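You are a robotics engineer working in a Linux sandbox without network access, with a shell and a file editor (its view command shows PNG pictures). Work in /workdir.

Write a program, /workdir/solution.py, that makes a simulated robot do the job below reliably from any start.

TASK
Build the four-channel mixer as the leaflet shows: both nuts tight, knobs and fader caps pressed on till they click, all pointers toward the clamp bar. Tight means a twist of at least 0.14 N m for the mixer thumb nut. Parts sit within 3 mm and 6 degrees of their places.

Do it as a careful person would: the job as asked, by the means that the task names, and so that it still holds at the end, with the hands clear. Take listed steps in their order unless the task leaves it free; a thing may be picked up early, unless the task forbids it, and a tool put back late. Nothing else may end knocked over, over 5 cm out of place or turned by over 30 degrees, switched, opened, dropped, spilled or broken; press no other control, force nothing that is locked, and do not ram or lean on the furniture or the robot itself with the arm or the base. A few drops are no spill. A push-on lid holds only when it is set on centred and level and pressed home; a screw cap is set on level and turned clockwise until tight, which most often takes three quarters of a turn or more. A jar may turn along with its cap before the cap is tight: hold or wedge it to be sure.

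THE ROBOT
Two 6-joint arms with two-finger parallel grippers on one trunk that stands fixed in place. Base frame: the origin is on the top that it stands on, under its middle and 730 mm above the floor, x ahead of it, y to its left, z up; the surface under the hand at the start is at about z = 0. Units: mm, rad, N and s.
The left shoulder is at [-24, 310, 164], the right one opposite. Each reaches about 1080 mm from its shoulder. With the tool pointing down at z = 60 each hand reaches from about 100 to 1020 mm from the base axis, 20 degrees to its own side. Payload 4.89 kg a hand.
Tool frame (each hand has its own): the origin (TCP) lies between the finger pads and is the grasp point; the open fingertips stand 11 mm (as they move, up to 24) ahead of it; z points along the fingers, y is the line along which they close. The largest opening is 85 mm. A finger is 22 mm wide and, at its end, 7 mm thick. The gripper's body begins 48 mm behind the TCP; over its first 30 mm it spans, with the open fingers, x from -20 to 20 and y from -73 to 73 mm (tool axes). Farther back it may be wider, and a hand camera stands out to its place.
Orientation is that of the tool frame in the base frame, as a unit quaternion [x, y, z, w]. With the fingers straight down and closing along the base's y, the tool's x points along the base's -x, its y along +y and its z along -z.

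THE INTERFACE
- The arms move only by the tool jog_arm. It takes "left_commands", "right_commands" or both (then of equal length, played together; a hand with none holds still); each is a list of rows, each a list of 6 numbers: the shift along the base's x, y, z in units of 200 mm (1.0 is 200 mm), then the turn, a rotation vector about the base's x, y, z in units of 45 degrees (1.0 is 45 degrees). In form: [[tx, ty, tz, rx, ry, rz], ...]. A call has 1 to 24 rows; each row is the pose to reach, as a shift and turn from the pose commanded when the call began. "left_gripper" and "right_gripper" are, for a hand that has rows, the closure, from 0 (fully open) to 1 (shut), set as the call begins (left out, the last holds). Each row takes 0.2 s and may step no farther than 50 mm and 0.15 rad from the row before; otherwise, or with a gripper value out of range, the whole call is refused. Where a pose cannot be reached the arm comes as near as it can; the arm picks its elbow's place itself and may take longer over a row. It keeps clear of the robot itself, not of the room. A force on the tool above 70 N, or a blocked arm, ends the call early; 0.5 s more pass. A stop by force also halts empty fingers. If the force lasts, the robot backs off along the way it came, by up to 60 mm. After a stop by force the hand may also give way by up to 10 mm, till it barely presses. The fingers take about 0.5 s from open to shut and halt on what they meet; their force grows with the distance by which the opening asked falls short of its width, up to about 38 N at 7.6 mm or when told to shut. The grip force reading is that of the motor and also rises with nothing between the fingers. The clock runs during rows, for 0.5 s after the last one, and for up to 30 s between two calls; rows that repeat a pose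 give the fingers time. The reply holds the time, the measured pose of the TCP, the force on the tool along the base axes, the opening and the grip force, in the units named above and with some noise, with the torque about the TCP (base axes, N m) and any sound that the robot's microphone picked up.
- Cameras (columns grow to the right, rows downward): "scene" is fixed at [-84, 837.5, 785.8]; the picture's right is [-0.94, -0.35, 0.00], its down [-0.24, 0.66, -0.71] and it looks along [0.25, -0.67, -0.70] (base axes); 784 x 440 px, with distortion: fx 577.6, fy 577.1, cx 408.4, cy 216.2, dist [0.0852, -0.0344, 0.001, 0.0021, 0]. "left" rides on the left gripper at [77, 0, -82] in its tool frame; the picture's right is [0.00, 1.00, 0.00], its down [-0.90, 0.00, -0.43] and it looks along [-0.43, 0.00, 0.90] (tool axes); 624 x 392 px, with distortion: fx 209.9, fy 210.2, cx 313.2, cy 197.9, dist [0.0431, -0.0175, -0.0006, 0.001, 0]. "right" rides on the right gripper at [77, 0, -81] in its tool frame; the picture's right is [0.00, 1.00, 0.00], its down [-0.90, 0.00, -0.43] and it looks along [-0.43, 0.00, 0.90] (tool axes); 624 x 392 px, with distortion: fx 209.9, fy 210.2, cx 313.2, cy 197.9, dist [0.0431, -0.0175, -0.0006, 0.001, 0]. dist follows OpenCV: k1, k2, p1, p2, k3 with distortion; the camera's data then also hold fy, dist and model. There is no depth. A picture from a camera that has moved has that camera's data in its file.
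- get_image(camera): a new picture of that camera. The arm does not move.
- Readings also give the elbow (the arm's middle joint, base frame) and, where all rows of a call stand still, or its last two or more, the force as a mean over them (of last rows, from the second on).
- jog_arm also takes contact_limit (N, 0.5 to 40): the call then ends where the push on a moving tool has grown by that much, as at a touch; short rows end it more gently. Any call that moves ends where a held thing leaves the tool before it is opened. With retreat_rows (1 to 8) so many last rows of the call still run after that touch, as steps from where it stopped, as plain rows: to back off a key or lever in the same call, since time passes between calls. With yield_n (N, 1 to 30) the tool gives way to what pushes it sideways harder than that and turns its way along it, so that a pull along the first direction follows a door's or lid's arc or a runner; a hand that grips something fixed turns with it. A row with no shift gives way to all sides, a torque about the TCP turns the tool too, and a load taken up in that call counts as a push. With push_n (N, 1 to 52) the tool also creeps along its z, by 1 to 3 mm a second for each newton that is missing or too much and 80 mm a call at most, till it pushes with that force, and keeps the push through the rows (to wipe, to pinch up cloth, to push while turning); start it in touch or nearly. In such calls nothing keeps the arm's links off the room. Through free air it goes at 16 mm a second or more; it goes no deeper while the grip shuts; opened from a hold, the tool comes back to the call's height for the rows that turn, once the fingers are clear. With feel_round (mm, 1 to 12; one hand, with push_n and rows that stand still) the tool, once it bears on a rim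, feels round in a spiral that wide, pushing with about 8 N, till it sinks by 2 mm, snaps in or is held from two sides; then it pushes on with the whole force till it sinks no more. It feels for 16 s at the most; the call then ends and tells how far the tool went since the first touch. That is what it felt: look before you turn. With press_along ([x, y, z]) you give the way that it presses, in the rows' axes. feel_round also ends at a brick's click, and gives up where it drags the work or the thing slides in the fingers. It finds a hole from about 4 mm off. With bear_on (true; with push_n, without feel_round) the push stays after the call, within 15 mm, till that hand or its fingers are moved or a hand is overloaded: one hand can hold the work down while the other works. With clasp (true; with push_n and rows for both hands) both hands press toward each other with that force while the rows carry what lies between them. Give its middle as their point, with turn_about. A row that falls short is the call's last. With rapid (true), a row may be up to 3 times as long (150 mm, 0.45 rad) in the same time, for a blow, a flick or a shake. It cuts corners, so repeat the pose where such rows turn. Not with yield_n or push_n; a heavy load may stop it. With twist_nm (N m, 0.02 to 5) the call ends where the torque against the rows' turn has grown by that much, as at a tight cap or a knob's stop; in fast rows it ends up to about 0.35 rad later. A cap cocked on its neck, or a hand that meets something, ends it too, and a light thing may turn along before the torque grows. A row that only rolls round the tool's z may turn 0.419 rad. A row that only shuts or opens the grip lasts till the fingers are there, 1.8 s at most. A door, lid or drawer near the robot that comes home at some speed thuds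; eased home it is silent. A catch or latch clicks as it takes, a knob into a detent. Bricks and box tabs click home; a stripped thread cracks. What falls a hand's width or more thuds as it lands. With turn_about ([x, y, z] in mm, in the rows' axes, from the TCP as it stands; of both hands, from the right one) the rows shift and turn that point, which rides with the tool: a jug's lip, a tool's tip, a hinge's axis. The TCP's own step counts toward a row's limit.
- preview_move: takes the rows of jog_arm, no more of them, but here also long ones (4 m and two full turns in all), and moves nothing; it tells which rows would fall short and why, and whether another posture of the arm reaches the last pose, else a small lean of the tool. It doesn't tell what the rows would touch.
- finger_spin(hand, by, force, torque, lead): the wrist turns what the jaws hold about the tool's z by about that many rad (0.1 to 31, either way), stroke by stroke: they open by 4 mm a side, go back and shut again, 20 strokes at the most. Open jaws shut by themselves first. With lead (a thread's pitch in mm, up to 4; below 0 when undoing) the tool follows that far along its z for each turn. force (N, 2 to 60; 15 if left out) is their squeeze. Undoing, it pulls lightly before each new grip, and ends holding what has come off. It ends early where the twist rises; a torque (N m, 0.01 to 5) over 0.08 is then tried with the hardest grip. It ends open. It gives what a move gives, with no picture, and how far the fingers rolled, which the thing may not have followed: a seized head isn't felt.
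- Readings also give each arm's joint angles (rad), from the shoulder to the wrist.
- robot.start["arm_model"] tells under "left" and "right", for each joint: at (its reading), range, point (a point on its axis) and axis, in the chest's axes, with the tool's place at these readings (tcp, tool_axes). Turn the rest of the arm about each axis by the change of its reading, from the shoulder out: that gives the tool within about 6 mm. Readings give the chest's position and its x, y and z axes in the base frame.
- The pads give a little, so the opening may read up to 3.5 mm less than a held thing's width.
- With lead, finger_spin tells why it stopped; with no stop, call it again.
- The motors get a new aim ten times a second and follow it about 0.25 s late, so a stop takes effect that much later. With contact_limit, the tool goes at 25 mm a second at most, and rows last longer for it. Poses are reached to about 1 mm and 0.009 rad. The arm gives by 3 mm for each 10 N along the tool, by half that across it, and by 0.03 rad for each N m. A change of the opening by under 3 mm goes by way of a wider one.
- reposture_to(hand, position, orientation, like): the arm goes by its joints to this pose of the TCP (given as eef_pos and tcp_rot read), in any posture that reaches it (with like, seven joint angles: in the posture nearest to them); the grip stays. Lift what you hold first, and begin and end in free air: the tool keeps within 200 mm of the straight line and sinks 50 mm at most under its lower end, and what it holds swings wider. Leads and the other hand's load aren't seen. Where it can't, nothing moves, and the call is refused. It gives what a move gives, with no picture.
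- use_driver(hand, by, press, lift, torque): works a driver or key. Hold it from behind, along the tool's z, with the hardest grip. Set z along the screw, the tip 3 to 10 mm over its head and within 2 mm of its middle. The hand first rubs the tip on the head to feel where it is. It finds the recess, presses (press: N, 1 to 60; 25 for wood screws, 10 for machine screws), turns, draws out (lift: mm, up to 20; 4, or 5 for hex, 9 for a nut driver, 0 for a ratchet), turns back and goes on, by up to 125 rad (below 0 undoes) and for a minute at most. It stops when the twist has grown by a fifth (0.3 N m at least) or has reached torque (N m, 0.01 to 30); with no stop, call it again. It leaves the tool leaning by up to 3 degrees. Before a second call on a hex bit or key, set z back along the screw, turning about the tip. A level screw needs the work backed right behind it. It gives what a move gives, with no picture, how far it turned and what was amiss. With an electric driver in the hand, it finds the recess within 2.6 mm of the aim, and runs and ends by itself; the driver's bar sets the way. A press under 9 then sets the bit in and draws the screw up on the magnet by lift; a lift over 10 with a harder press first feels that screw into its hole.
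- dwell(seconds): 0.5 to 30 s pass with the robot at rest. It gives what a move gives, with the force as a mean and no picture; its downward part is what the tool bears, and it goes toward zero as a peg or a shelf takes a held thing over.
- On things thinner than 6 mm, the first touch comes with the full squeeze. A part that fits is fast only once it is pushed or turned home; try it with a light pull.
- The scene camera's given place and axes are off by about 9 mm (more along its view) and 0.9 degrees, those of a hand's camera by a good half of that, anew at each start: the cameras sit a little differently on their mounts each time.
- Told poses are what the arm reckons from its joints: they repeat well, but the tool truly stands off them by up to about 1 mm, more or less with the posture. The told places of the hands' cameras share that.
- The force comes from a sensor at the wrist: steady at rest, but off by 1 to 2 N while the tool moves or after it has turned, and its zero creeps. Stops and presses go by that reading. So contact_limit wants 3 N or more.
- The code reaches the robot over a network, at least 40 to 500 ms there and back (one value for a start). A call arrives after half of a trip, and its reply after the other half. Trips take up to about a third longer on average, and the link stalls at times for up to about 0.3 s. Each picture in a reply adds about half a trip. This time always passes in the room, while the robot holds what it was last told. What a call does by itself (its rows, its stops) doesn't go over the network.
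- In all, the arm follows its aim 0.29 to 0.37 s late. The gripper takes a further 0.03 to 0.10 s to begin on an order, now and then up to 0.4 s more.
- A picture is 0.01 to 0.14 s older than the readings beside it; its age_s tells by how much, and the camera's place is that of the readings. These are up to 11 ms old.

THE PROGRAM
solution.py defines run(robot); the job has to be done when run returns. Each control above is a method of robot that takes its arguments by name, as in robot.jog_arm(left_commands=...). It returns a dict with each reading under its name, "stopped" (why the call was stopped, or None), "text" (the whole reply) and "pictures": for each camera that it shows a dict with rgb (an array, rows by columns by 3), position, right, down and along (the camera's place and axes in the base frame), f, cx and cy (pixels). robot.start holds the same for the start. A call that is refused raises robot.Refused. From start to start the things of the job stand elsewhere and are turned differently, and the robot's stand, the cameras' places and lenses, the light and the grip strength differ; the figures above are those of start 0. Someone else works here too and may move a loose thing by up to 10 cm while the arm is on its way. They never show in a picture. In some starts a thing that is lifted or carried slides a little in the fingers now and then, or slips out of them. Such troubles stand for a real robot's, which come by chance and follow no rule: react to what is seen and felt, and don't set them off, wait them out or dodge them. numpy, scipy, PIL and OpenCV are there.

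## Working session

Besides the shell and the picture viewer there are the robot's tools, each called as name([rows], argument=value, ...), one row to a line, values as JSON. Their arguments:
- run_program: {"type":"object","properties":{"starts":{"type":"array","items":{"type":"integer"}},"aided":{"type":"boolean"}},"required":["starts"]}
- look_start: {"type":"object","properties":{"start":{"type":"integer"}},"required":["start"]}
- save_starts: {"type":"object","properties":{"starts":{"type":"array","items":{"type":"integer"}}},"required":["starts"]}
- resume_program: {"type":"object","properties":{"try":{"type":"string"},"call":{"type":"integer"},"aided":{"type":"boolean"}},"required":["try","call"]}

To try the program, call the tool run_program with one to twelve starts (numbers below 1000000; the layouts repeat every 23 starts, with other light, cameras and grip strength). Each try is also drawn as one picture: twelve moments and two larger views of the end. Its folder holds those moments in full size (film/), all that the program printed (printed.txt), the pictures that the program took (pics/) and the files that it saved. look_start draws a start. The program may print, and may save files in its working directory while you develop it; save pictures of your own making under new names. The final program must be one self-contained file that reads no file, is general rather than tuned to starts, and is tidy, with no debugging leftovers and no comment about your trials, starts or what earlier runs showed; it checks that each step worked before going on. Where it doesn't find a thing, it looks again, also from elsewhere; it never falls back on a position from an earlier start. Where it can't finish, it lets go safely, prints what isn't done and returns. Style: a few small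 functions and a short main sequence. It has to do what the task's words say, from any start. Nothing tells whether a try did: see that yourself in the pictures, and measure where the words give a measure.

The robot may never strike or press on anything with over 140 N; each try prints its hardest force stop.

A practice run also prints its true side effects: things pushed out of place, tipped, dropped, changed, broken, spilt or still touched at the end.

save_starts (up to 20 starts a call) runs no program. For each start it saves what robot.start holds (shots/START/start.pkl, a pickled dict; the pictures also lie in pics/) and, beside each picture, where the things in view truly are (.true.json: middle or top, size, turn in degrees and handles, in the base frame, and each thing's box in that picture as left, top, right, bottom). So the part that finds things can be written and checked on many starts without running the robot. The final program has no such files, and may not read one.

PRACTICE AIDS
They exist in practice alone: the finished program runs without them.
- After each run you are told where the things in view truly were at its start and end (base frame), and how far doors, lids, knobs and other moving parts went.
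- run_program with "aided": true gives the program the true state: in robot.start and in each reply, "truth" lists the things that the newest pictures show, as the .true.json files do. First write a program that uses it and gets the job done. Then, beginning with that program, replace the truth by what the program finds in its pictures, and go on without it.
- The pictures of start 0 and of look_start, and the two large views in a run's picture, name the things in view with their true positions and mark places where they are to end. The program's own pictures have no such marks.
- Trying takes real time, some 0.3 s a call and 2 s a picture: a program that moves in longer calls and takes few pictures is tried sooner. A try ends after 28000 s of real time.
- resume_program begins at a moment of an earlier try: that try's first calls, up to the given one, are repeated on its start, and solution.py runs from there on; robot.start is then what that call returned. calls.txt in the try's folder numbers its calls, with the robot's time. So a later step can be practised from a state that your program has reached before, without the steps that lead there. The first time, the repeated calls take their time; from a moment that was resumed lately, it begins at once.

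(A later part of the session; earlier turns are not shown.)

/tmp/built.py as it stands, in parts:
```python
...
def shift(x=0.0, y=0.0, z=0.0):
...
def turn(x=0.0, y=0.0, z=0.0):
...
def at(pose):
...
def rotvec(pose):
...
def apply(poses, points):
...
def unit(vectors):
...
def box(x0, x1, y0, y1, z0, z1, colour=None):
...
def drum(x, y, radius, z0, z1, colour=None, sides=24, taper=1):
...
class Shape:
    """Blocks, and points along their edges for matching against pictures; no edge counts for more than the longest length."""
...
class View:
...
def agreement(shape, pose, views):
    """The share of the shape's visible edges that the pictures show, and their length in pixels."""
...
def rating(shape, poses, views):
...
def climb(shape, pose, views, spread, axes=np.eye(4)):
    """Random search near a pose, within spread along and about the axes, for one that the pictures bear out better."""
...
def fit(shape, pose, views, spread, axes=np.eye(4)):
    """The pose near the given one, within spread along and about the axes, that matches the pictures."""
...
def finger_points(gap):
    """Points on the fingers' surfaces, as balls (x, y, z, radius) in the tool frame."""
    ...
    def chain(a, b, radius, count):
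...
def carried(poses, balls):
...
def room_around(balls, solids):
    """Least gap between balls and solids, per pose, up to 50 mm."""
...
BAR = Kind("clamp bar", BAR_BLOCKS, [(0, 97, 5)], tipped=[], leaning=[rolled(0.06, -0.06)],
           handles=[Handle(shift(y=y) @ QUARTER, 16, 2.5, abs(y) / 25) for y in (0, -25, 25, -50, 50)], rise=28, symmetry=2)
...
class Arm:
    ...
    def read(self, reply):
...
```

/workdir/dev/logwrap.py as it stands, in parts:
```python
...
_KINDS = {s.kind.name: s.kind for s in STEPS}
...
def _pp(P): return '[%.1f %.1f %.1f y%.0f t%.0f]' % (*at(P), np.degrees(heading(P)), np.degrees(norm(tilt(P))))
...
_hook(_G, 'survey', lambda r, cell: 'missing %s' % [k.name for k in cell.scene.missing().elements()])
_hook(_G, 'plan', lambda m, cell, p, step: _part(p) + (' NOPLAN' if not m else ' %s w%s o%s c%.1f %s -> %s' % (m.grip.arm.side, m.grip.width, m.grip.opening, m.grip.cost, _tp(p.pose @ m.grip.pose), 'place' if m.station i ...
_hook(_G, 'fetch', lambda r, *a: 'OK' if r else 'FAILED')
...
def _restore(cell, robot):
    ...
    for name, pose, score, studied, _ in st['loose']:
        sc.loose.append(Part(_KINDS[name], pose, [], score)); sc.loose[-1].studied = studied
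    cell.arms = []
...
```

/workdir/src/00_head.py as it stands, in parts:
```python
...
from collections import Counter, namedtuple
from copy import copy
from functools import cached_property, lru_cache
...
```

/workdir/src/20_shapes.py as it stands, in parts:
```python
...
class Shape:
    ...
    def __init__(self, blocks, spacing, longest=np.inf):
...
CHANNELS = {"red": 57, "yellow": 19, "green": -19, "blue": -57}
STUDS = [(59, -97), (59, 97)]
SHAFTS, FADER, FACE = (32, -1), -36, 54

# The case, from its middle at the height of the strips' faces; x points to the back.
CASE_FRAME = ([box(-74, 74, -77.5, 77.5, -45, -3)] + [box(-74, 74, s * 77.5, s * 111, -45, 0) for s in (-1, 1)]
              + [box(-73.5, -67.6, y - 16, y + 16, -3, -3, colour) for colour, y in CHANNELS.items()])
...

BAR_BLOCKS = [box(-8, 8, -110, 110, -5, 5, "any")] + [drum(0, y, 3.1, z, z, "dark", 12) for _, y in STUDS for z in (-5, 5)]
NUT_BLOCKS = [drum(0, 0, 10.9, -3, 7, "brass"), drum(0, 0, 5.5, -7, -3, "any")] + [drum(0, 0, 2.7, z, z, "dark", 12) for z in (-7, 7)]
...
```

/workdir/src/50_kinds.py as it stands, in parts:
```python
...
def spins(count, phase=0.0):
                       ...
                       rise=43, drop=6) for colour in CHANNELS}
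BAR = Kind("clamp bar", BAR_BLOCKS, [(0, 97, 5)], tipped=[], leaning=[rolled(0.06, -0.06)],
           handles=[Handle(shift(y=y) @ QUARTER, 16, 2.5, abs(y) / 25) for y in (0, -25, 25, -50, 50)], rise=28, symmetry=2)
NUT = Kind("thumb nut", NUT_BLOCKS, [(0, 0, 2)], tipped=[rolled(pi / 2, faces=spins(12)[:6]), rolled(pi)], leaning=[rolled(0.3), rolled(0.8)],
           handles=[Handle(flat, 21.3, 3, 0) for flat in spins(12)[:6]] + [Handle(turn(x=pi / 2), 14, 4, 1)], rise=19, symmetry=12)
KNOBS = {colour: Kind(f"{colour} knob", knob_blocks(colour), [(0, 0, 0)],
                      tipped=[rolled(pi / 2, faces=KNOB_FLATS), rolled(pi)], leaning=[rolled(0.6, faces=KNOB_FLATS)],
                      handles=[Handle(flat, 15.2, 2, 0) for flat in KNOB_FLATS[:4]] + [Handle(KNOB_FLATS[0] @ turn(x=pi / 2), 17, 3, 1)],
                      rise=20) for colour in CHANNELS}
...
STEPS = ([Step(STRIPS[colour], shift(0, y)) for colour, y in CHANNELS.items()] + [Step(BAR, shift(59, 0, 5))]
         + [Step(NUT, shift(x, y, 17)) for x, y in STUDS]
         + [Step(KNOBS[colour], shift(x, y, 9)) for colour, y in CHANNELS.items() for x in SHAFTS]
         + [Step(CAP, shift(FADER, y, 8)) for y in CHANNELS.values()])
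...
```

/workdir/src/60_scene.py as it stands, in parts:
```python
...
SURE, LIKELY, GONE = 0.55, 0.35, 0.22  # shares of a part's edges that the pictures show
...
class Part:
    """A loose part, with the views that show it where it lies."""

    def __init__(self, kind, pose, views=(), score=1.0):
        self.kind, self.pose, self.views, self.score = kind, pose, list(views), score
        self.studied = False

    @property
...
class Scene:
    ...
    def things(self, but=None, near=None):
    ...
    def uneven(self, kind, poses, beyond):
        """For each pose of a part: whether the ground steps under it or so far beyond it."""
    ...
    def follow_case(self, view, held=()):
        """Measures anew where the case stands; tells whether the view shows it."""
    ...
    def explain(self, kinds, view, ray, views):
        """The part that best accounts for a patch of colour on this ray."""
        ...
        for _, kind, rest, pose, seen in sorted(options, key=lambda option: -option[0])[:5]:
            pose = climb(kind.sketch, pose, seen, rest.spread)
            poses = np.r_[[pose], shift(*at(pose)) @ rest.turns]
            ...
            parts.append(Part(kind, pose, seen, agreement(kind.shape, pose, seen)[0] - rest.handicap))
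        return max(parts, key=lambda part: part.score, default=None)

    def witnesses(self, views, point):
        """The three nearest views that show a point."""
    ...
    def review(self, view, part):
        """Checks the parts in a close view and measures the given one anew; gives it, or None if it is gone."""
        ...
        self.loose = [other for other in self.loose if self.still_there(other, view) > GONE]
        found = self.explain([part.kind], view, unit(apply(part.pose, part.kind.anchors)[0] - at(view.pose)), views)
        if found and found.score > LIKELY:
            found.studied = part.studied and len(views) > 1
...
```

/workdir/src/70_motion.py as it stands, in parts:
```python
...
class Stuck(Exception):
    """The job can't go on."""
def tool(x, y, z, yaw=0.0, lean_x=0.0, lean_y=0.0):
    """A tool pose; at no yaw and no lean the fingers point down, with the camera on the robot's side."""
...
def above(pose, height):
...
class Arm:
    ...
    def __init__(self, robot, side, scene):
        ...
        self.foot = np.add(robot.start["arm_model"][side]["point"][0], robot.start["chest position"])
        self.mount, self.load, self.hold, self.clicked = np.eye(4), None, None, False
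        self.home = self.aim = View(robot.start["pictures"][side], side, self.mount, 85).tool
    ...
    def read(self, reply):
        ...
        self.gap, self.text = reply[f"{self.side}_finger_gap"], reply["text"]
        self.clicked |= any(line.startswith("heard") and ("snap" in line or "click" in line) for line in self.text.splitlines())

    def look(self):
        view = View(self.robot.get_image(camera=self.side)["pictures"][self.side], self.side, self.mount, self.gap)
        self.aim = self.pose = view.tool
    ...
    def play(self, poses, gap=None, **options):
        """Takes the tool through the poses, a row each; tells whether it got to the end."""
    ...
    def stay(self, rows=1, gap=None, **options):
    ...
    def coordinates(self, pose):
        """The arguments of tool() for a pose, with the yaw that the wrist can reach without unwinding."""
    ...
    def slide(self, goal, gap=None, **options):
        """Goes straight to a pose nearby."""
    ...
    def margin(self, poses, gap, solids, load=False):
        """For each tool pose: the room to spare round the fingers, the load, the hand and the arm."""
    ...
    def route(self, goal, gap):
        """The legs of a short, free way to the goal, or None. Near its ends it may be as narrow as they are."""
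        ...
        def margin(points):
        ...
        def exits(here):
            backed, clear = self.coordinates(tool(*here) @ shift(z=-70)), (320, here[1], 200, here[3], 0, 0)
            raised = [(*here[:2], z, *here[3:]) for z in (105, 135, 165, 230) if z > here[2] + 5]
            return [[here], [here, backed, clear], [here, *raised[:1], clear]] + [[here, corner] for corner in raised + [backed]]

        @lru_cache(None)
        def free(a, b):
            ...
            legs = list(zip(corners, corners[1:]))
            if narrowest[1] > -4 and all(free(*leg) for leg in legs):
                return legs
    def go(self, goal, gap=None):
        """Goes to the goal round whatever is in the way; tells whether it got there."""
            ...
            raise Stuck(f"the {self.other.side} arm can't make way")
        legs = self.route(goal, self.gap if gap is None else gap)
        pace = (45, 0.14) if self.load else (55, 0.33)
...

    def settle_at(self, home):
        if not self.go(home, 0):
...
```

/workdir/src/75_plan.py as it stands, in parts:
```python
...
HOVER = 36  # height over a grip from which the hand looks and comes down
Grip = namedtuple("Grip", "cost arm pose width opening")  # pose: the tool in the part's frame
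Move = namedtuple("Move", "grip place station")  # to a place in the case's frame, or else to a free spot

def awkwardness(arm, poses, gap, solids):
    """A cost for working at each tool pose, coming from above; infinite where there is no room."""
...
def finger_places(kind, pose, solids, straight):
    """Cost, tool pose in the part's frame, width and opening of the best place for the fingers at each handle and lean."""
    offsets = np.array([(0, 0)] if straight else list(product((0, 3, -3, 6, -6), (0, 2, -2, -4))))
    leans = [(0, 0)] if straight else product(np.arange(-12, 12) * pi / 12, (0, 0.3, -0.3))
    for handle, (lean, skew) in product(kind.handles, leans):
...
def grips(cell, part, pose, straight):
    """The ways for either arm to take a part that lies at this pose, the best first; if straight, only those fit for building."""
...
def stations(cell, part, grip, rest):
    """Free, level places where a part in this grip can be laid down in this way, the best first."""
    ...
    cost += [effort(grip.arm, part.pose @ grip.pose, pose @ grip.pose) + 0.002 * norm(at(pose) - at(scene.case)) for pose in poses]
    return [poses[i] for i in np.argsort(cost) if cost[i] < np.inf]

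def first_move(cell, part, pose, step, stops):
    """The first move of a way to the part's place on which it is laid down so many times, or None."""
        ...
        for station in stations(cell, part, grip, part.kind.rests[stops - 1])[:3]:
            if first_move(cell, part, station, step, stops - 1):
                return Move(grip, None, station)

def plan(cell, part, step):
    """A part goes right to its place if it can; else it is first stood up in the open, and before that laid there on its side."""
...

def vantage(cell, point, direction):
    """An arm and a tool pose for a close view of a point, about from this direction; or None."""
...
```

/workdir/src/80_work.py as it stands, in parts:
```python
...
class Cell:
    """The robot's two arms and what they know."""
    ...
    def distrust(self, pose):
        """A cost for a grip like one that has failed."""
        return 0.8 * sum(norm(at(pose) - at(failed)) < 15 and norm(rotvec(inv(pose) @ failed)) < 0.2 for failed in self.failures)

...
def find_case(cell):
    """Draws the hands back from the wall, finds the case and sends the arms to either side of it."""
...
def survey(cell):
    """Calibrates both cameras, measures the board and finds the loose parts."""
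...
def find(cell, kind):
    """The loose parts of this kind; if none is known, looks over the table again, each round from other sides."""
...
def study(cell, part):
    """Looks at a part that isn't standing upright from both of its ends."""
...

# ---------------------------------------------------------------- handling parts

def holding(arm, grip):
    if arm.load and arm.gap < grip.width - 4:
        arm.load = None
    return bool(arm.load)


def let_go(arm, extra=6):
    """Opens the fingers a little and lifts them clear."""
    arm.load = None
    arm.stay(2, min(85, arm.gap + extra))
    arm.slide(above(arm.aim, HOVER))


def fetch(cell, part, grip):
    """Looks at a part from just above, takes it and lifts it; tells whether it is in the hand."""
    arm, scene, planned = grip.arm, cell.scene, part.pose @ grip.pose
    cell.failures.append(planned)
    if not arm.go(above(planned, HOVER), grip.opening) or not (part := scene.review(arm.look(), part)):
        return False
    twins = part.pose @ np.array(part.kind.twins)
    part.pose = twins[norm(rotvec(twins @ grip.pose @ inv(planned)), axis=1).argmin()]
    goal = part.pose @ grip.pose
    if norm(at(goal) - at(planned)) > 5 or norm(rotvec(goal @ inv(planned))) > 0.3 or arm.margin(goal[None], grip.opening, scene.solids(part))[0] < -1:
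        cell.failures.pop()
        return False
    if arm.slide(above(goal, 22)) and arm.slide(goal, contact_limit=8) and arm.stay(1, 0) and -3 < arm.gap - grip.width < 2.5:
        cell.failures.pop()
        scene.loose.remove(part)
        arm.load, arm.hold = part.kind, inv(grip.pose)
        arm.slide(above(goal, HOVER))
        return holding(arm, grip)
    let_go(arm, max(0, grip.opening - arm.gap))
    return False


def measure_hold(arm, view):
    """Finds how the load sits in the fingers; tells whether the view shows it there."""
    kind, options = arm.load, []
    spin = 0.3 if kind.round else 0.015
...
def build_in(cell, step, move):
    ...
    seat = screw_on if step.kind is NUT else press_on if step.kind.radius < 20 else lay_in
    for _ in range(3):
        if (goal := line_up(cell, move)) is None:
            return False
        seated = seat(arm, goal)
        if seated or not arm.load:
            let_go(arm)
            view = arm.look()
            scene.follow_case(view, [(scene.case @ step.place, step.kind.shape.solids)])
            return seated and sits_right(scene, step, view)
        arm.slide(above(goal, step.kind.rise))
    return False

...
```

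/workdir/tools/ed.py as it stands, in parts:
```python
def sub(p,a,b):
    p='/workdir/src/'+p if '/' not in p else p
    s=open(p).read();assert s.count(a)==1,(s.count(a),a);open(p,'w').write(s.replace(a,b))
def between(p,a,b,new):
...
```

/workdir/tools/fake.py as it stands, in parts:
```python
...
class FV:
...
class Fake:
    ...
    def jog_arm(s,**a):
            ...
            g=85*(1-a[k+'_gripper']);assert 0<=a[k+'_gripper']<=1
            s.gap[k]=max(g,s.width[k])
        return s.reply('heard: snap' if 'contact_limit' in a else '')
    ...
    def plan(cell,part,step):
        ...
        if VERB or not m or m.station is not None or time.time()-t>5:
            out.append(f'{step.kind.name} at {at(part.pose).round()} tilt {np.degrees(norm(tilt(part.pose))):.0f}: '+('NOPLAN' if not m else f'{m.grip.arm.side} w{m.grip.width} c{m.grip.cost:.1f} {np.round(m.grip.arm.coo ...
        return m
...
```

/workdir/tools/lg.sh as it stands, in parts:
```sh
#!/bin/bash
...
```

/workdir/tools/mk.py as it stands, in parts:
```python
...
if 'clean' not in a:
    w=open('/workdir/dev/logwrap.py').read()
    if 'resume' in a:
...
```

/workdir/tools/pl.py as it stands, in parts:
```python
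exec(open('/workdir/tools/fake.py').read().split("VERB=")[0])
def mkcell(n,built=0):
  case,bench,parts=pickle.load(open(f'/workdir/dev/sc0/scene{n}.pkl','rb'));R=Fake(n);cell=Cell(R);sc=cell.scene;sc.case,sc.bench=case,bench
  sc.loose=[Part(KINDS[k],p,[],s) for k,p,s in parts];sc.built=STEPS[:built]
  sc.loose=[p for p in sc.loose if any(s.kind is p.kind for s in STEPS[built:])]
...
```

View /workdir/view/a.png

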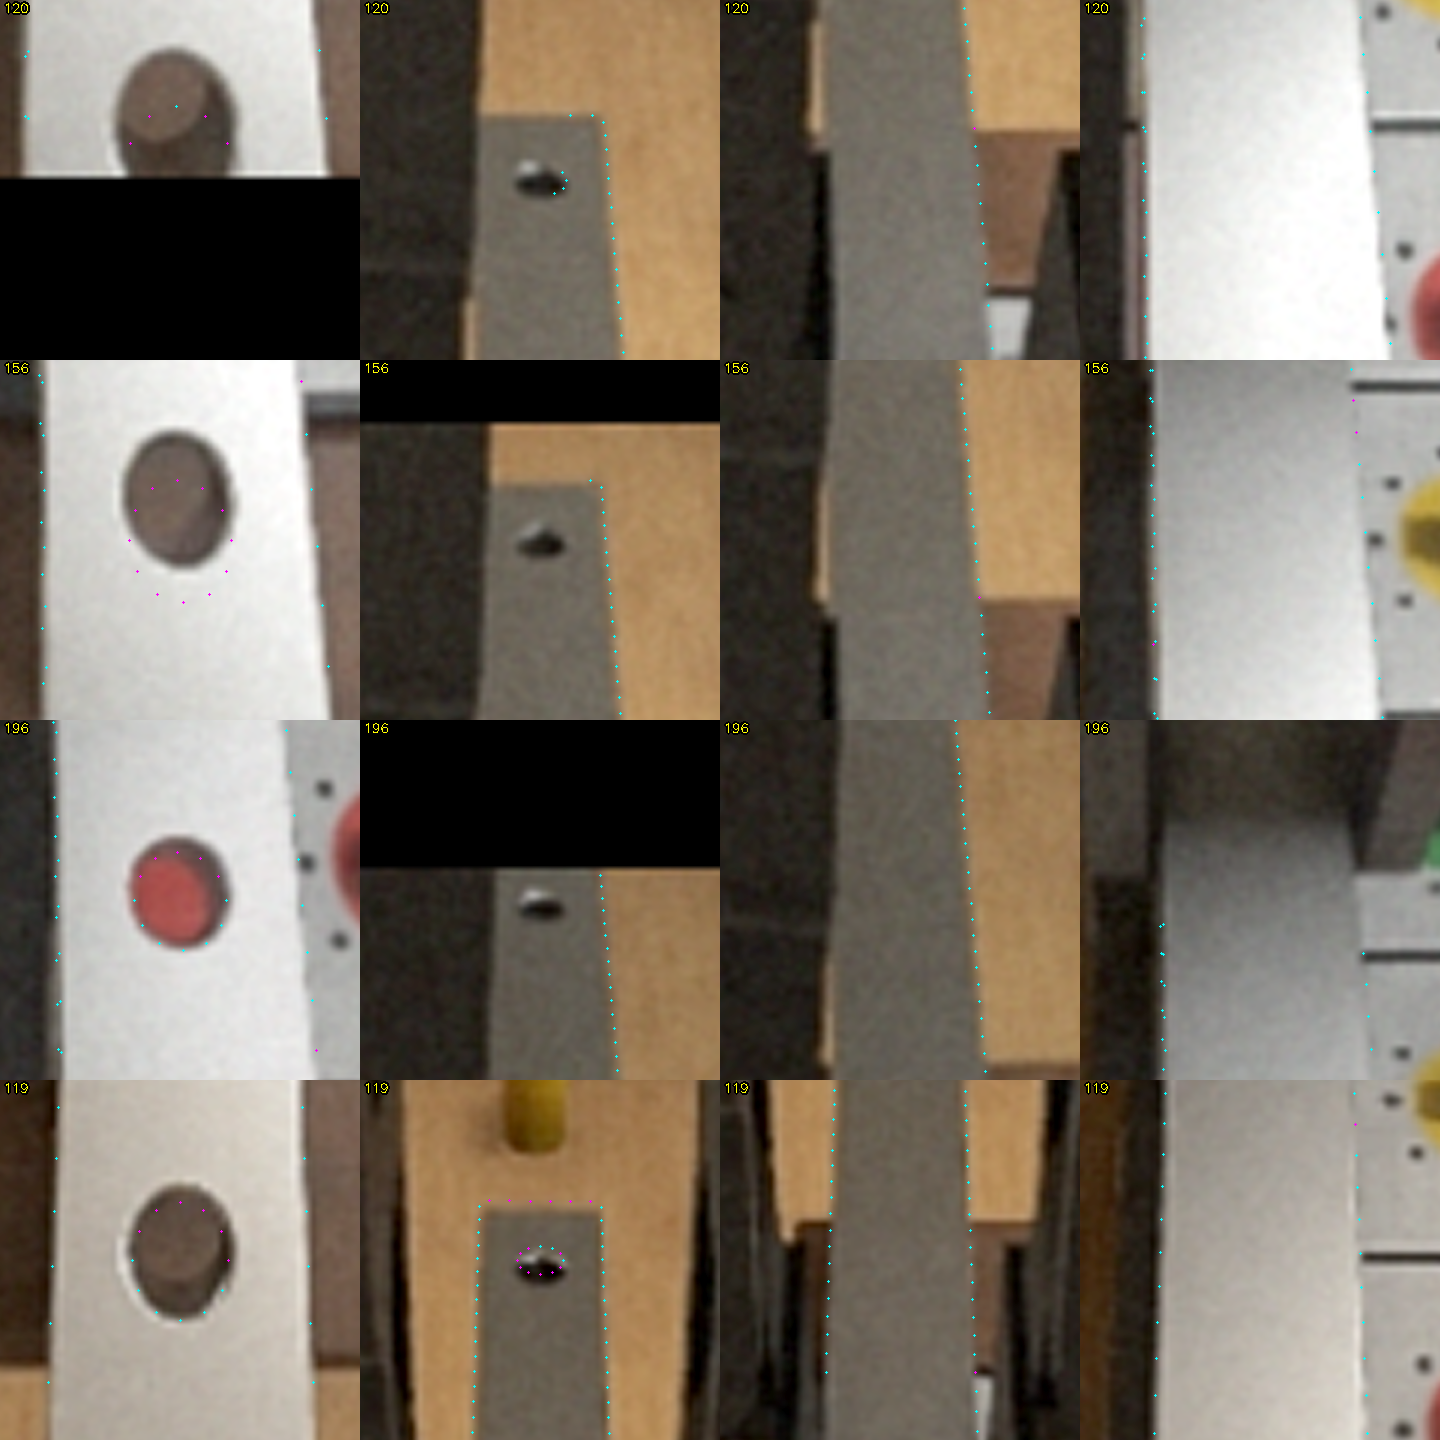

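```bash
cd /workdir; cat > /tmp/t.py <<'EOF'
exec(open('/workdir/tools/lib.py').read())
V=[pic('015_start12',n) for n in(120,156,168,196,204,148,150,114)]+[pic('015_start7',n) for n in (119,113)]
for hy in(95,95.5,96,96.5,97):
 for r,w in((3.25,8),(3.5,8),(3.5,7.8),(3.7,7.8)):
  B=[box(-w,w,-110,110,-5,5,'any')]+[drum(0,s*hy,r,z,z,'dark',12) for s in(-1,1) for z in(-5,5)];S=Shape(B,2.5,45);K=Shape(B,8,45);o=[];E=[]
  for v in V:
    t=[t for t in v.truth if 'bar' in t['name']][0];sp=np.array([.5,1.5,.5,.005,0,.005])
    P=fit(S,climb(K,truepose(t),[v],sp,truepose(t)),[v],sp,truepose(t));o.append(agreement(S,P,[v])[0]);E.append(compare(BAR,P,v.truth)[:3])
  print(hy,r,w,np.mean(o).round(3),np.mean(E,0),np.std(E,0))
EOF
python /tmp/t.py; grep -h -E "screw_on hand" runs/015_start*/log.txt | cut -c1-110
```

```text
95 3.25 8 0.692 [ 0.36 -0.43 -0.64] [0.81 0.66 0.5 ]
95 3.5 8 0.687 [ 0.31 -0.28 -0.79] [0.73 0.68 0.46]
95 3.5 7.8 0.694 [ 0.37 -0.31 -0.12] [0.72 0.68 0.45]
95 3.7 7.8 0.649 [ 0.39 -0.41 -0.32] [0.83 0.75 0.42]
95.5 3.25 8 0.756 [ 0.34 -0.58 -0.79] [0.77 0.57 0.36]
95.5 3.5 8 0.772 [ 0.31 -0.42 -0.92] [0.75 0.55 0.34]
95.5 3.5 7.8 0.735 [ 0.36 -0.63 -0.35] [0.75 0.6  0.32]
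95.5 3.7 7.8 0.711 [ 0.36 -0.58 -0.4 ] [0.78 0.59 0.37]
96 3.25 8 0.787 [ 0.36 -0.84 -0.66] [0.84 0.57 0.46]
96 3.5 8 0.834 [ 0.35 -0.71 -0.8 ] [0.8  0.55 0.51]
96 3.5 7.8 0.815 [ 0.38 -0.87 -0.29] [0.8  0.58 0.55]
96 3.7 7.8 0.775 [ 0.4  -0.87 -0.28] [0.82 0.59 0.53]
96.5 3.25 8 0.795 [ 0.4  -1.14 -0.42] [0.86 0.6  0.4 ]
96.5 3.5 8 0.841 [ 0.4  -1.09 -0.53] [0.85 0.6  0.46]
96.5 3.5 7.8 0.846 [ 0.44 -1.26  0.  ] [0.85 0.65 0.51]
96.5 3.7 7.8 0.796 [ 0.4  -1.17 -0.27] [0.85 0.65 0.33]
97 3.25 8 0.763 [ 0.4  -1.39 -0.47] [0.97 0.66 0.4 ]
97 3.5 8 0.776 [ 0.4  -1.41 -0.49] [0.97 0.65 0.37]
97 3.5 7.8 0.811 [ 0.45 -1.58  0.  ] [0.96 0.72 0.3 ]
97 3.7 7.8 0.747 [ 0.43 -1.45 -0.1 ] [0.91 0.69 0.42]
231 498s r screw_on hand=right by=4 force=20 torque=0.24 lead=0.8 [352.9 -65.1 94.8 y-113 t1] gap 32.5 F [8.4,
232 525s r screw_on hand=right by=4 force=20 torque=0.24 lead=0.8 [352.5 -65.2 95.0 y18 t1] gap 32.5 F [4.0, 0
233 543s r screw_on hand=right by=4 force=20 torque=0.24 lead=0.8 [352.6 -65.4 94.3 y-31 t1] gap 32.5 F [6.3, 
234 561s r screw_on hand=right by=4 force=20 torque=0.24 lead=0.8 [352.4 -65.5 93.5 y-79 t1] gap 32.5 F [8.9, 
153 372s r screw_on hand=right by=4 force=20 torque=0.24 lead=0.8 [352.7 -65.5 89.1 y36 t0] gap 32.3 F [0.0, -
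154 384s r screw_on hand=right by=4 force=20 torque=0.24 lead=0.8 [352.6 -65.7 88.8 y32 t0] gap 32.3 F [0.1, -
232 603s r screw_on hand=right by=4 force=20 torque=0.24 lead=0.8 [354.7 126.1 89.9 y23 t0] gap 12.8 F [-0.3, 
233 622s r screw_on hand=right by=4 force=20 torque=0.24 lead=0.8 [354.5 126.1 89.4 y-25 t0] gap 12.8 F [0.0, 
234 641s r screw_on hand=right by=4 force=20 torque=0.24 lead=0.8 [354.4 126.4 89.0 y-73 t0] gap 12.8 F [-0.3,
235 667s r screw_on hand=right by=4 force=20 torque=0.24 lead=0.8 [354.1 126.5 89.0 y59 t0] gap 12.8 F [0.0, 0
274 806s l screw_on hand=left by=4 force=20 torque=0.24 lead=0.8 [352.0 128.0 88.0 y-102 t0] gap 33.6 F [3.8, 
```

```bash
cd /workdir; tools/lg.sh 015_start7 201 246 200 | grep -v -E "^2(1[7-9]|2[0-9]|3[0-4])"; grep -n "admit" runs/015_start7/log.txt | tail -2
```

```text
201 PIC right line_up
   # measure_hold True [-0.74  0.05 22.55] [  0.   -0.  -14.6] [354.3 127.1 89.4 y104 t0] E(1.3 -0.9 -0.6 y-7.4 T0) 
   # follow_case True 294.1 31.3 -0.93 
202 456s r line_up>go n=3 [354.5 128.1 112.9 y-90 t0] gap 22.1 F [-0.4, 0.4, -0.9] Tz -0.03 
203 PIC right line_up
   # measure_hold True [-0.82  0.07 22.63] [ 0.  -0.  -0.5] [354.8 127.5 90.3 y90 t0] E(0.8 -0.5 -0.7 y-6.3 T0) 
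   # follow_case True 293.8 31.1 -0.87 
204 458s r line_up n=1 [354.4 128.2 105.3 y-91 t0] gap 22.1 F [0.4, 0.5, -0.2] Tz -0.01 
   # line_up [354.3 128.0 93.6 y-91 t0] 
205 459s r screw_on>lower cl=4 n=1 [354.2 128.0 99.6 y-91 t0] gap 21.6 F [-0.4, 0.2, 0.6] Tz -0.01 CONTACT r1
206 460s r screw_on push_n=6 n=2 [354.3 127.9 99.5 y-91 t0] gap 21.6 F [-1.6, -1.2, 7.1] Tz 0.0 
207 464s r screw_on push_n=5 n=15 [354.8 128.1 99.4 y-108 t0] gap 21.6 F [-0.8, -1.0, 6.4] Tz -0.01 
208 469s r screw_on g=31.0 n=18 [353.5 126.1 96.6 y127 t0] gap 30.9 F [-0.5, 0.5, 7.2] Tz 0.19 
209 474s r screw_on twist_nm=0.15 g=19.0 n=17 [353.4 126.1 96.2 y-108 t0] gap 18.9 F [0.0, -0.3, -7.6] Tz -0.22 
210 479s r screw_on g=31.0 n=18 [353.4 126.4 95.9 y127 t0] gap 30.9 F [-0.5, -0.1, -0.1] Tz -0.01 
211 483s r screw_on twist_nm=0.15 g=19.0 n=17 [353.7 126.4 95.7 y-108 t0] gap 18.9 F [0.3, -0.5, -7.4] Tz -0.23 
212 488s r screw_on g=31.0 n=18 [353.4 126.6 95.2 y127 t0] gap 30.9 F [0.2, -0.2, -0.2] Tz 0.01 
213 492s r screw_on twist_nm=0.15 g=19.0 n=17 [353.4 126.7 95.7 y-108 t0] gap 18.9 F [0.0, 0.3, -7.8] Tz -0.2 
214 497s r screw_on g=31.0 n=18 [353.8 126.6 95.3 y127 t0] gap 30.9 F [0.2, 0.5, 0.3] Tz 0.01 
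215 502s r screw_on twist_nm=0.15 g=19.0 n=17 [353.9 126.7 95.1 y-108 t0] gap 18.9 F [0.3, -0.2, -8.0] Tz -0.21 
216 506s r screw_on g=31.0 n=18 [353.6 126.5 94.6 y127 t0] gap 30.9 F [0.5, 0.1, -0.5] Tz 0.0 
235 667s r screw_on hand=right by=4 force=20 torque=0.24 lead=0.8 [354.1 126.5 89.0 y59 t0] gap 12.8 F [0.0, 0.5, -2.1] Tz -0.06 fingers rolled: 3.997 | strokes: 3
   # screw_on FAILED 
236 668s r let_go g=18.8 n=2 [354.1 126.5 89.0 y59 t0] gap 18.9 F [0.0, 0.6, -2.1] Tz -0.06 
237 670s r let_go n=2 [354.0 126.4 124.5 y59 t0] gap 18.9 F [-0.2, -0.2, -2.3] Tz -0.07 
238 PIC right 
   # follow_case True 293.9 32.0 -0.58 
   # build_in FAILED 
239 673s r find>go>go g=0.0 n=11 [329.9 -367.6 249.7 y-0 t0] gap 0.0 F [0.1, 0.2, -4.5] Tz -0.13 
240 675s l find>go g=0.0 n=5 [319.1 261.2 200.3 y0 t15] gap 0.0 F [-0.1, -0.3, 0.1] Tz 0.0 
241 PIC left find
   # plan thumb nut [359.4 188.8 16.0 y41 t0] s0.63 E(0.4 -0.2 -0.0 y-2.6 T0) left w21.3 o33.3 c0.8 [359.4 188.8 37.7 y-49 t0] -> place 
242 678s l fetch>go g=33.3 n=5 [359.7 189.2 73.5 y-49 t0] gap 32.8 F [0.9, 1.5, -3.0] Tz -0.04 
243 PIC left fetch
   # review thumb nut [359.4 188.8 16.0 y41 t0] s0.63 E(0.4 -0.2 -0.0 y-2.6 T0) -> True missing [] 
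244 681s l fetch n=3 [359.5 188.4 59.4 y-36 t0] gap 32.8 F [1.1, 1.0, -2.1] Tz -0.03 
245 682s l fetch cl=8 n=2 [359.3 188.4 37.9 y-36 t0] gap 32.8 F [-0.2, 0.2, 0.8] Tz 0.01 
246 684s l fetch g=0.0 n=1 [359.2 188.4 37.4 y-36 t0] gap 21.6 F [-0.3, -0.5, 0.5] Tz 0.0 
384:   # admit thumb nut [360.1 188.7 16.0 y54 t0] s0.66 E(1.1 -0.3 -0.0 y10.1 T0) 
433:   # admit red knob [353.8 -399.1 8.5 y-178 t0] s0.74 E(0.8 -1.1 -0.5 y0.9 T0) 
```

```bash
cd /workdir; python - <<'EOF'
exec(open('/workdir/tools/ed.py').read())
sub('20_shapes.py','drum(0, y, 3.1, z, z','drum(0, y, 3.5, z, z')
sub('20_shapes.py','box(-8, 8, -110, 110, -5, 5, "any")','box(-7.85, 7.85, -110, 110, -5, 5, "any")')
sub('20_shapes.py','STUDS = [(59, -97), (59, 97)]','STUDS = [(59, -96.3), (59, 96.3)]')
sub('50_kinds.py','[(0, 97, 5)]','[(0, 96.3, 5)]')

# ---- scene
sub('60_scene.py','''    def __init__(self, kind, pose, views=(), score=1.0):
        self.kind, self.pose, self.views, self.score = kind, pose, list(views), score
        self.studied = False
''','''    def __init__(self, kind, pose, rest=None, views=(), score=1.0):
        self.kind, self.pose, self.rest, self.views, self.score = kind, pose, rest or kind.rests[0], list(views), score
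        self.studied = False

    def refined(self):
        """The part as it fits its views best, whichever way it is turned."""
        kind, rest, views = self.kind, self.rest, self.views
        poses = np.r_[[self.pose], shift(*at(self.pose)) @ rest.turns]
        pose = fit(kind.shape, poses[rating(kind.sketch, poses, views).argmax()], views, rest.spread)
        return Part(kind, pose, rest, views, agreement(kind.shape, pose, views)[0] - rest.handicap)
''')
between('60_scene.py','''            pose = climb(kind.sketch, pose, seen, rest.spread)''','''        return max(parts''','''            parts.append(Part(kind, climb(kind.sketch, pose, seen, rest.spread), rest, seen).refined())
''')
between('60_scene.py','''        found = self.explain([part.kind]''','''        if found and''','''        same = Part(part.kind, part.pose, part.rest, self.witnesses(views, at(part.pose)) or [view]).refined()
        found = self.explain([part.kind], view, unit(apply(part.pose, part.kind.anchors)[0] - at(view.pose)), views)
        found = found if found and found.score > same.score + 0.02 else same
''')
sub('60_scene.py','if found and found.score > LIKELY','if found.score > LIKELY')

# ---- motion
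sub('70_motion.py','self.mount, self.load, self.hold, self.clicked = np.eye(4), None, None, False','''self.mount, self.clicked = np.eye(4), False
        self.load = self.hold = self.grip = None  # the kind of part in the hand, its pose in the tool frame, and how it was taken''')
sub('70_motion.py','''for line in self.text.splitlines())
''','''for line in self.text.splitlines())
        if self.load and self.gap < self.grip.width - 4:
            self.load = None
''')
sub('70_motion.py','''            backed, clear = self.coordinates(tool(*here) @ shift(z=-70)), (320, here[1], 200, here[3], 0, 0)
            raised = [(*here[:2], z, *here[3:]) for z in (105, 135, 165, 230) if z > here[2] + 5]
            return [[here], [here, backed, clear], [here, *raised[:1], clear]] + [[here, corner] for corner in raised + [backed]]
''','''            firsts = [[], [self.coordinates(tool(*here) @ shift(z=-70))]] + [[(*here[:2], z, *here[3:])] for z in (105, 135, 165, 230) if z > here[2] + 5]
            seconds = [(x, y, z, here[3], 0, 0) for x, y, z in ((320, here[1], 200), (320, 0.6 * here[1], 130), (300, 0, 200))]
            return [[here, *first] for first in firsts] + [[here, *first, second] for first in firsts[:3] for second in seconds]
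''')
between('70_motion.py','''        legs = self.route(goal, self.gap''','''    def settle_at''','''        for _ in range(3):
            legs, pace = self.route(goal, self.gap if gap is None else gap), (45, 0.14) if self.load else (55, 0.33)
            if not legs:
                break
            if self.play([tool(*point) for a, b in legs for point in (*between(a, b, *pace), b)], gap, rapid=not self.load):
                return True
            if not self.load or "left the tool" not in self.text:
                break
        return False

''')
sub('70_motion.py','''all(free(*leg) for leg in legs)''','''all(free(*leg) for leg in legs[-1:] + legs)''')

# ---- plan
sub('75_plan.py','(0, 0.3, -0.3))','(0, 0.15, -0.15, 0.3, -0.3))')
sub('75_plan.py','(0, 2, -2, -4))','(0, 2, -1.5, -3, -4.5))')
sub('75_plan.py','''Move = namedtuple("Move", "grip place station")  # to a place in the case's frame, or else to a free spot''','''Move = namedtuple("Move", "grip place station")  # to a place in the case's frame, or else to a free spot, as the part lying there''')
sub('75_plan.py','return [poses[i] for i in np.argsort(cost) if cost[i] < np.inf]','return [Part(kind, poses[i], rest) for i in np.argsort(cost) if cost[i] < np.inf]')
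sub('75_plan.py','if first_move(cell, part, station, step, stops - 1)','if first_move(cell, part, station.pose, step, stops - 1)')
between('75_plan.py','def plan(','def vantage','''def drag_move(cell, part):
    """A move that slides a part under the shut fingertips to where it can be gripped, or None."""
    scene, kind, solids = cell.scene, part.kind, cell.scene.solids(part)
    poses = np.array([shift(*reach * spin[:3, 0]) for reach in (30, 60) for spin in spins(12)]) @ part.pose
    room = [room_around(carried(above(part.pose + f * (poses - part.pose), 3), kind.balls), solids) for f in (0.25, 0.5, 0.75, 1)]
    poses = poses[(np.min(room, 0) > 0.5) & ~scene.uneven(kind, poses, 18)]
    top = np.r_[at(part.pose)[:2], apply(part.pose, kind.shape.corners)[:, 2].max()]
    tools = np.array([tool(0, 0, 0, yaw, *lean * spin[:2, 0]) for yaw in np.arange(8) * pi / 4 for spin in spins(8) for lean in (0, 0.25, 0.5)])
    for pose, tips in zip(tools, apply(tools, finger_points(0)[:, :3])):
        pose[:3, 3] = top - tips[tips[:, 2] < tips[:, 2].min() + 0.5].mean(0)
    options = []
    for pose in sorted(poses, key=lambda pose: -room_around(carried(pose[None], kind.balls), scene.things(part))[0])[:8]:
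        for grip, arm in product(grips(cell, part, pose, False)[:1], cell.arms):
            costs = sum(awkwardness(arm, above(shift(*way) @ tools, 4), 0, solids) for way in (np.zeros(3), at(pose) - at(part.pose)))
            costs += [cell.distrust(pose) for pose in tools]
            options.append(Move(Grip(costs.min() + grip.cost, arm, inv(part.pose) @ tools[costs.argmin()], 0, 0), None, Part(kind, pose, part.rest)))
    return min((move for move in options if move.grip.cost < np.inf), key=lambda move: move.grip.cost, default=None)


def plan(cell, part, step):
    """A part goes right to its place if it can; else it is first stood up in the open, and before that laid there on its side."""
    for stops in range(3 if part.pose[2, 2] < 0.8 else 2):
        if move := first_move(cell, part, part.pose, step, stops):
            return move
    return drag_move(cell, part)


''')

# ---- work
between('80_work.py','# ---------------------------------------------------------------- handling parts',None,'''# ---------------------------------------------------------------- handling parts

def let_go(arm, extra=6):
    """Opens the fingers a little and lifts them clear."""
    arm.load = None
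    arm.stay(2, min(85, arm.gap + extra))
    arm.slide(above(arm.aim, HOVER))


def come_down(cell, part, grip):
    """Looks at a part from just above and lowers the hand most of the way; gives the part as it is seen now, or None."""
    arm, scene, planned = grip.arm, cell.scene, part.pose @ grip.pose
    if not arm.go(above(planned, HOVER), grip.opening):
        return cell.failures.append(planned)
    if not (part := scene.review(arm.look(), part)):
        return None
    twins = part.pose @ np.array(part.kind.twins)
    part.pose = twins[norm(rotvec(twins @ grip.pose @ inv(planned)), axis=1).argmin()]
    goal = part.pose @ grip.pose
    if norm(at(goal) - at(planned)) > 5 or norm(rotvec(goal @ inv(planned))) > 0.3 or arm.margin(goal[None], grip.opening, scene.solids(part))[0] < -1:
        return None
    return part if arm.slide(above(goal, 22)) else cell.failures.append(planned)


def fetch(cell, part, grip):
    """Takes a part and lifts it; tells whether it is in the hand."""
    if not (part := come_down(cell, part, grip)):
        return False
    arm, goal = grip.arm, part.pose @ grip.pose
    if arm.slide(goal, contact_limit=8) and arm.stay(1, 0) and -3 < arm.gap - grip.width < 2.5:
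        cell.scene.loose.remove(part)
        arm.load, arm.hold, arm.grip = part.kind, inv(grip.pose), grip
        arm.slide(above(goal, HOVER))
    else:
        let_go(arm, max(0, grip.opening - arm.gap))
    if not arm.load:
        cell.failures.append(goal)
    return bool(arm.load)


def drag(cell, part, move):
    """Presses on a part with the shut fingertips and slides it into the open."""
    arm, way = move.grip.arm, at(move.station.pose) - at(part.pose)
    if part := come_down(cell, part, move.grip):
        cell.failures.append(part.pose @ move.grip.pose)
        arm.slide(above(arm.aim, -25), contact_limit=4)
        arm.play([shift(*way * f) @ arm.aim for f in np.r_[0, 0, np.linspace(0, 1, 10)]], push_n=8)
        arm.slide(above(arm.aim, HOVER + 10), 50)
        cell.scene.loose[cell.scene.loose.index(part)] = move.station
        cell.scene.review(arm.look(), move.station)


def measure_hold(arm, view):
    """Finds how the load sits in the fingers, where it may have slid or turned; tells whether the view shows it there."""
    kind, taken, options = arm.load, inv(arm.grip.pose), []
    spin, slip = 0.3 if kind in KNOBS.values() else 0.015, 3.5 + kind.radius / 20
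    for hold, spread, handicap in ((taken, [1.5, 0.5, 0, 0, 0, spin], 0), (taken, [slip, 0.5, 0, 0, 0, spin], 0.02),
                                   (arm.hold, [slip, 0.5, 4, 0, 0, spin], 0.05), (arm.hold, [slip, 0.5, 4, spin / 5, min(0.25, 8 / kind.radius), spin], 0.08)):
        pose = fit(kind.shape, climb(kind.sketch, view.tool @ hold, [view], np.array(spread), view.tool), [view], spread, view.tool)
        options.append((agreement(kind.shape, pose, [view])[0] - handicap, pose))
    score, pose = max(options, key=lambda option: option[0])
    if score > LIKELY:
        arm.hold = inv(view.tool) @ pose
    return score > LIKELY


def set_down(cell, arm, station=None):
    """Lays the load down at a free spot."""
    held = Part(arm.load, arm.aim @ arm.hold)
    spare = (part for rest in held.kind.rests[:2] for part in stations(cell, held, arm.grip, rest)[:3])
    for part in chain([station] if station else [], spare):
        arrived = arm.go(above(part.pose @ arm.grip.pose, 20))
        if not arm.load:
            return
        if arrived:
            measure_hold(arm, arm.look())
            goal = above(part.pose @ inv(arm.hold), 20)
            if (norm(at(goal) - at(arm.aim)) < 4 and norm(rotvec(goal @ inv(arm.aim))) < 0.1) or not arm.go(goal):
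                goal = arm.aim
            part.pose = above(goal @ arm.hold, at(part.pose)[2] - at(goal @ arm.hold)[2])
            arm.slide(above(part.pose @ inv(arm.hold), -1.5), contact_limit=4)
            let_go(arm, 12)
            return cell.scene.loose.append(part)
    raise Stuck(f"there is no room to lay the {held.kind.name} down")


def line_up(cell, arm, place):
    """Brings the load over its place, seeing both in one picture; gives the tool pose that seats it, or None."""
    scene, kind = cell.scene, arm.load
    for _ in range(4):
        if not arm.go(above(scene.case @ place @ inv(arm.hold), kind.rise)) or not arm.load:
            return None
        view = arm.look()
        if not measure_hold(arm, view) or not scene.follow_case(view, [(view.tool @ arm.hold, kind.shape.solids)]):
            return None
        goal = scene.case @ place @ inv(arm.hold)
        if goal[2, 2] > (-0.998 if kind is NUT else -0.95) or arm.margin(above(goal, kind.drop + 2)[None], arm.gap, scene.solids())[0] < -1:
            return None
        if norm(at(above(goal, kind.rise)) - at(arm.aim)) < 3 and norm(rotvec(goal @ inv(arm.aim))) < 0.08:
            return goal if arm.slide(above(goal, kind.rise - 5)) else None


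def lower(arm, goal):
    """Lowers the load till it bears; gives how far it stays above its seat."""
    arm.aim, arm.clicked = arm.pose, False
    heights = np.linspace(at(arm.pose)[2] - at(goal)[2] - 2, -1, 2)
    arm.play([above(goal, height) for height in heights], contact_limit=4)
    return at(arm.pose)[2] - at(goal)[2]


def feel_in(arm, goal, push):
    """Feels round for the seat; gives how far the load stays above it."""
    arm.stay(2, push_n=push, feel_round=3)
    return at(arm.pose)[2] - at(goal)[2]


def lay_in(arm, goal):
    slack = arm.load.drop + 2.5
    return lower(arm, goal) < slack or feel_in(arm, goal, 10) < slack


def press_on(arm, goal):
    lower(arm, goal)
    if not arm.clicked:
        arm.stay(4, push_n=20)
    if not arm.clicked:
        feel_in(arm, goal, 22)
    return arm.clicked


def free_yaws(arm, pose):
    """The range of yaws round a pose through which the open hand can turn."""
    x, y, z, yaw = arm.coordinates(pose)[:4]
    yaws = yaw + np.arange(-56, 57) * 0.1
    blocked = arm.margin(np.array([tool(x, y, z, angle) for angle in yaws]), 31, arm.scene.solids()) < 1.5
    return yaws[:56][blocked[:56]].max(initial=yaws[0]) + 0.2, yaws[57:][blocked[57:]].min(initial=yaws[-1]) - 0.2


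def screw_on(arm, goal):
    """Starts a nut on its stud, runs it down in long strokes with a grip so light that it slips at the end, and tightens it."""
    lower(arm, goal)
    if feel_in(arm, goal, 8) > 5.8:
        return False
    start, stud, (low, high) = arm.aim, at(arm.pose @ arm.hold)[:2], free_yaws(arm, above(goal, 2))
    turned = max(0, arm.coordinates(start)[3] - low)
    arm.play([shift(*stud) @ turn(z=-angle) @ shift(*-stud) @ start for angle in np.arange(0, min(turned, 2.5) + 0.01, 0.14)], push_n=5)
    arm.load, height = None, at(goal)[2] + 3
    arm.stay(2, 31)
    arm.aim = arm.pose
    for _ in range(int(np.ceil((THREAD - min(turned, 2.5)) / (high - low)))):
        arm.play([arm.aim] + [tool(*stud, height, angle) for angle in np.linspace(arm.coordinates(arm.aim)[3], high, 15)], 31)
        sunk = max(height - PITCH * (high - low) / (2 * pi), at(goal)[2] - 1)
        forth, height = [tool(*stud, *point) for point in np.linspace((height, high), (sunk, low), 15)], sunk
        if not arm.play(forth[:1] + forth, 19) or arm.gap < 20.3:
            return False
    for _ in range(8):
        arm.read(arm.robot.finger_spin(hand=arm.side, by=4, force=20, torque=0.24, lead=PITCH))
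        arm.aim = arm.pose
        if "rose to the torque" in arm.text:
            return True
    return False


def sits_right(scene, step, view):
    """Whether a view shows the part all the way down in its place and pointing the right way."""
    place, kind = scene.case @ step.place, step.kind
    views = [view.among([(scene.case, CASE_FRAME[:3])] + scene.things(near=at(place)))]
    spread = np.array([0.3, 0.3, 2, 0, 0, kind.level[5] * (kind is not NUT)])
    pose = fit(kind.shape, climb(kind.sketch, place, views, spread), views, spread)
    return agreement(kind.shape, pose, views)[0] > LIKELY and norm(at(pose) - at(place)) < 3 and norm(rotvec(pose @ inv(place))) < radians(6)


def build_in(cell, step, move):
    """Puts the load in its place and lets go; tells whether it is seen to sit there."""
    arm, scene = move.grip.arm, cell.scene
    seat = screw_on if step.kind is NUT else press_on if step.kind.radius < 20 else lay_in
    for _ in range(3):
        if (goal := line_up(cell, arm, move.place)) is None:
            return False
        seated = seat(arm, goal)
        if seated or not arm.load:
            let_go(arm)
            view = arm.look()
            scene.follow_case(view, [(scene.case @ step.place, step.kind.shape.solids)])
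            return sits_right(scene, step, view) and seated
        arm.slide(above(goal, step.kind.rise))
    return False


def do_step(cell, step):
    """Brings one part to its place, by way of free spots if it lies badly."""
    for _ in range(14):
        parts = find(cell, step.kind)
        if parts[0].pose[2, 2] < 0.98 and not parts[0].studied:
            study(cell, parts[0])
            continue
        part, move = next(((part, move) for part in parts if (move := plan(cell, part, step))), (None, None))
        if not move:
            raise Stuck(f"no hand can get at the {step.kind.name}")
        if not move.grip.width:
            drag(cell, part, move)
        elif fetch(cell, part, move.grip) and not move.station and build_in(cell, step, move):
            return cell.scene.built.append(step)
        if move.grip.arm.load:
            set_down(cell, move.grip.arm, move.station)
    raise Stuck(f"the {step.kind.name} won't go to its place")


def withdraw(cell):
    """Lays down what a hand still holds and takes the hands away from the work."""
    for arm in cell.arms:
        with suppress(Stuck, arm.robot.Refused):
            if arm.load:
                arm.slide(above(arm.aim, -at(arm.aim)[2]), contact_limit=4)
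                let_go(arm, 12)
            if norm(at(arm.aim) - at(arm.home)) > 8:
                arm.go(arm.home)


def run(robot):
    cell = Cell(robot)
    try:
        find_case(cell)
        survey(cell)
        for step in STEPS:
            do_step(cell, step)
        print("The mixer is built.")
    except (Stuck, robot.Refused) as trouble:
        print(f"Stopped: {trouble}. Not done: {', '.join(step.kind.name for step in STEPS[len(cell.scene.built):])}.")
    withdraw(cell)
''')
sub('80_work.py','return 0.8 * sum(norm(at(pose) - at(failed)) < 15 and norm(rotvec(inv(pose) @ failed)) < 0.2','return 1.5 * sum(norm(at(pose) - at(failed)) < 15 and norm(rotvec(inv(pose) @ failed)) < 0.2')
sub('00_head.py','from copy import copy','from contextlib import suppress\nfrom copy import copy')
sub('20_shapes.py','SHAFTS, FADER, FACE = (32, -1), -36, 54','SHAFTS, FADER, FACE = (32, -1), -36, 54\nPITCH, THREAD = 0.8, 43  # of the studs: mm a turn, and rad that run a nut down with some to spare')
sub('/workdir/tools/fake.py','Part(KINDS[k],p,[],s)','Part(KINDS[k],p,None,[],s)')
sub('/workdir/tools/fake.py',"s.gap[k]=max(g,s.width[k])","s.gap[k]=21.3 if abs(g-19)<.01 else max(g,s.width[k])")
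sub('/workdir/tools/fake.py',"m.station@m.grip.pose","m.station.pose@m.grip.pose")
sub('/workdir/tools/pl.py','Part(KINDS[k],p,[],s)','Part(KINDS[k],p,None,[],s)')
sub('/workdir/dev/logwrap.py','_pp(m.station)','_pp(m.station.pose)')
sub('/workdir/dev/logwrap.py','Part(_KINDS[name], pose, [], score)','Part(_KINDS[name], pose, min(_KINDS[name].rests, key=lambda r: abs(r.turns[:, 2, :3] - pose[2, :3]).sum(1).min()), [], score)')
EOF
cat > tools/fk.sh <<'EOF'
cd /workdir
timeout 570 python tools/fake.py $(seq 0 2 22) > /tmp/f1 2>&1 &
timeout 570 python tools/fake.py $(seq 1 2 22) > /tmp/f2 2>&1; wait
cat /tmp/f1 /tmp/f2 | grep -E "==|NO|Stopped|Error|sim|FAIL|slow|File| w0 " | cut -c1-170 | tr '\n' ' ' | sed 's/==/\n/g; s/  */ /g'
EOF
bash tools/fk.sh
```

```text
 0 sim 659 calls 352 pics 100 cpu 70 
 2 sim 668 calls 353 pics 96 cpu 51 
 4 sim 643 calls 334 pics 92 cpu 54 
 6 Stopped: no loose thumb nut is in sight. Not done: thumb nut, red knob, red knob, yellow knob, yellow knob, green knob, green knob, blue knob, blue knob, fader cap, fader NOGO right [ 330. -467.9 250. 0. -0. -0. ] -> [ 330. -557.9 190. 2.3 0. 0.2] m=[-99.] find 0s sim 364 calls 184 pics 74 cpu 29 
 8 NOGO right [ 281.1 -320. 75.8 2.1 0.5 0.2] -> [157.3 16.7 41.6 0.8 -0.8 0.7] m=[18.08] set_down 0s sim 684 calls 356 pics 102 cpu 73 
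 10 sim 736 calls 390 pics 110 cpu 75 
 12 sim 644 calls 348 pics 94 cpu 46 
 14 sim 642 calls 341 pics 94 cpu 45 
 16 sim 687 calls 371 pics 102 cpu 59 
 18 sim 677 calls 357 pics 98 cpu 52 
 1 Stopped: no loose fader cap is in sight. Not done: fader cap. sim 728 calls 369 pics 117 cpu 42 
 3 sim 641 calls 335 pics 90 cpu 49 
 5 sim 687 calls 365 pics 100 cpu 68 
 7 sim 635 calls 333 pics 90 cpu 45 
 9 sim 672 calls 349 pics 96 cpu 51 
 11 sim 676 calls 349 pics 96 cpu 65 
 13 sim 648 calls 348 pics 94 cpu 46 
 15 sim 640 calls 334 pics 94 cpu 52 
 17 sim 684 calls 349 pics 98 cpu 61 
 19 fader cap at [ 269. -379. 6.] tilt 90: right w0 c4.1 [0.79 0.18 0.18] -> [ 294.95 -393.48 37.34 0.79 0.18 0.18] 14s sim 665 calls 337 pics 96 cpu 58 
```

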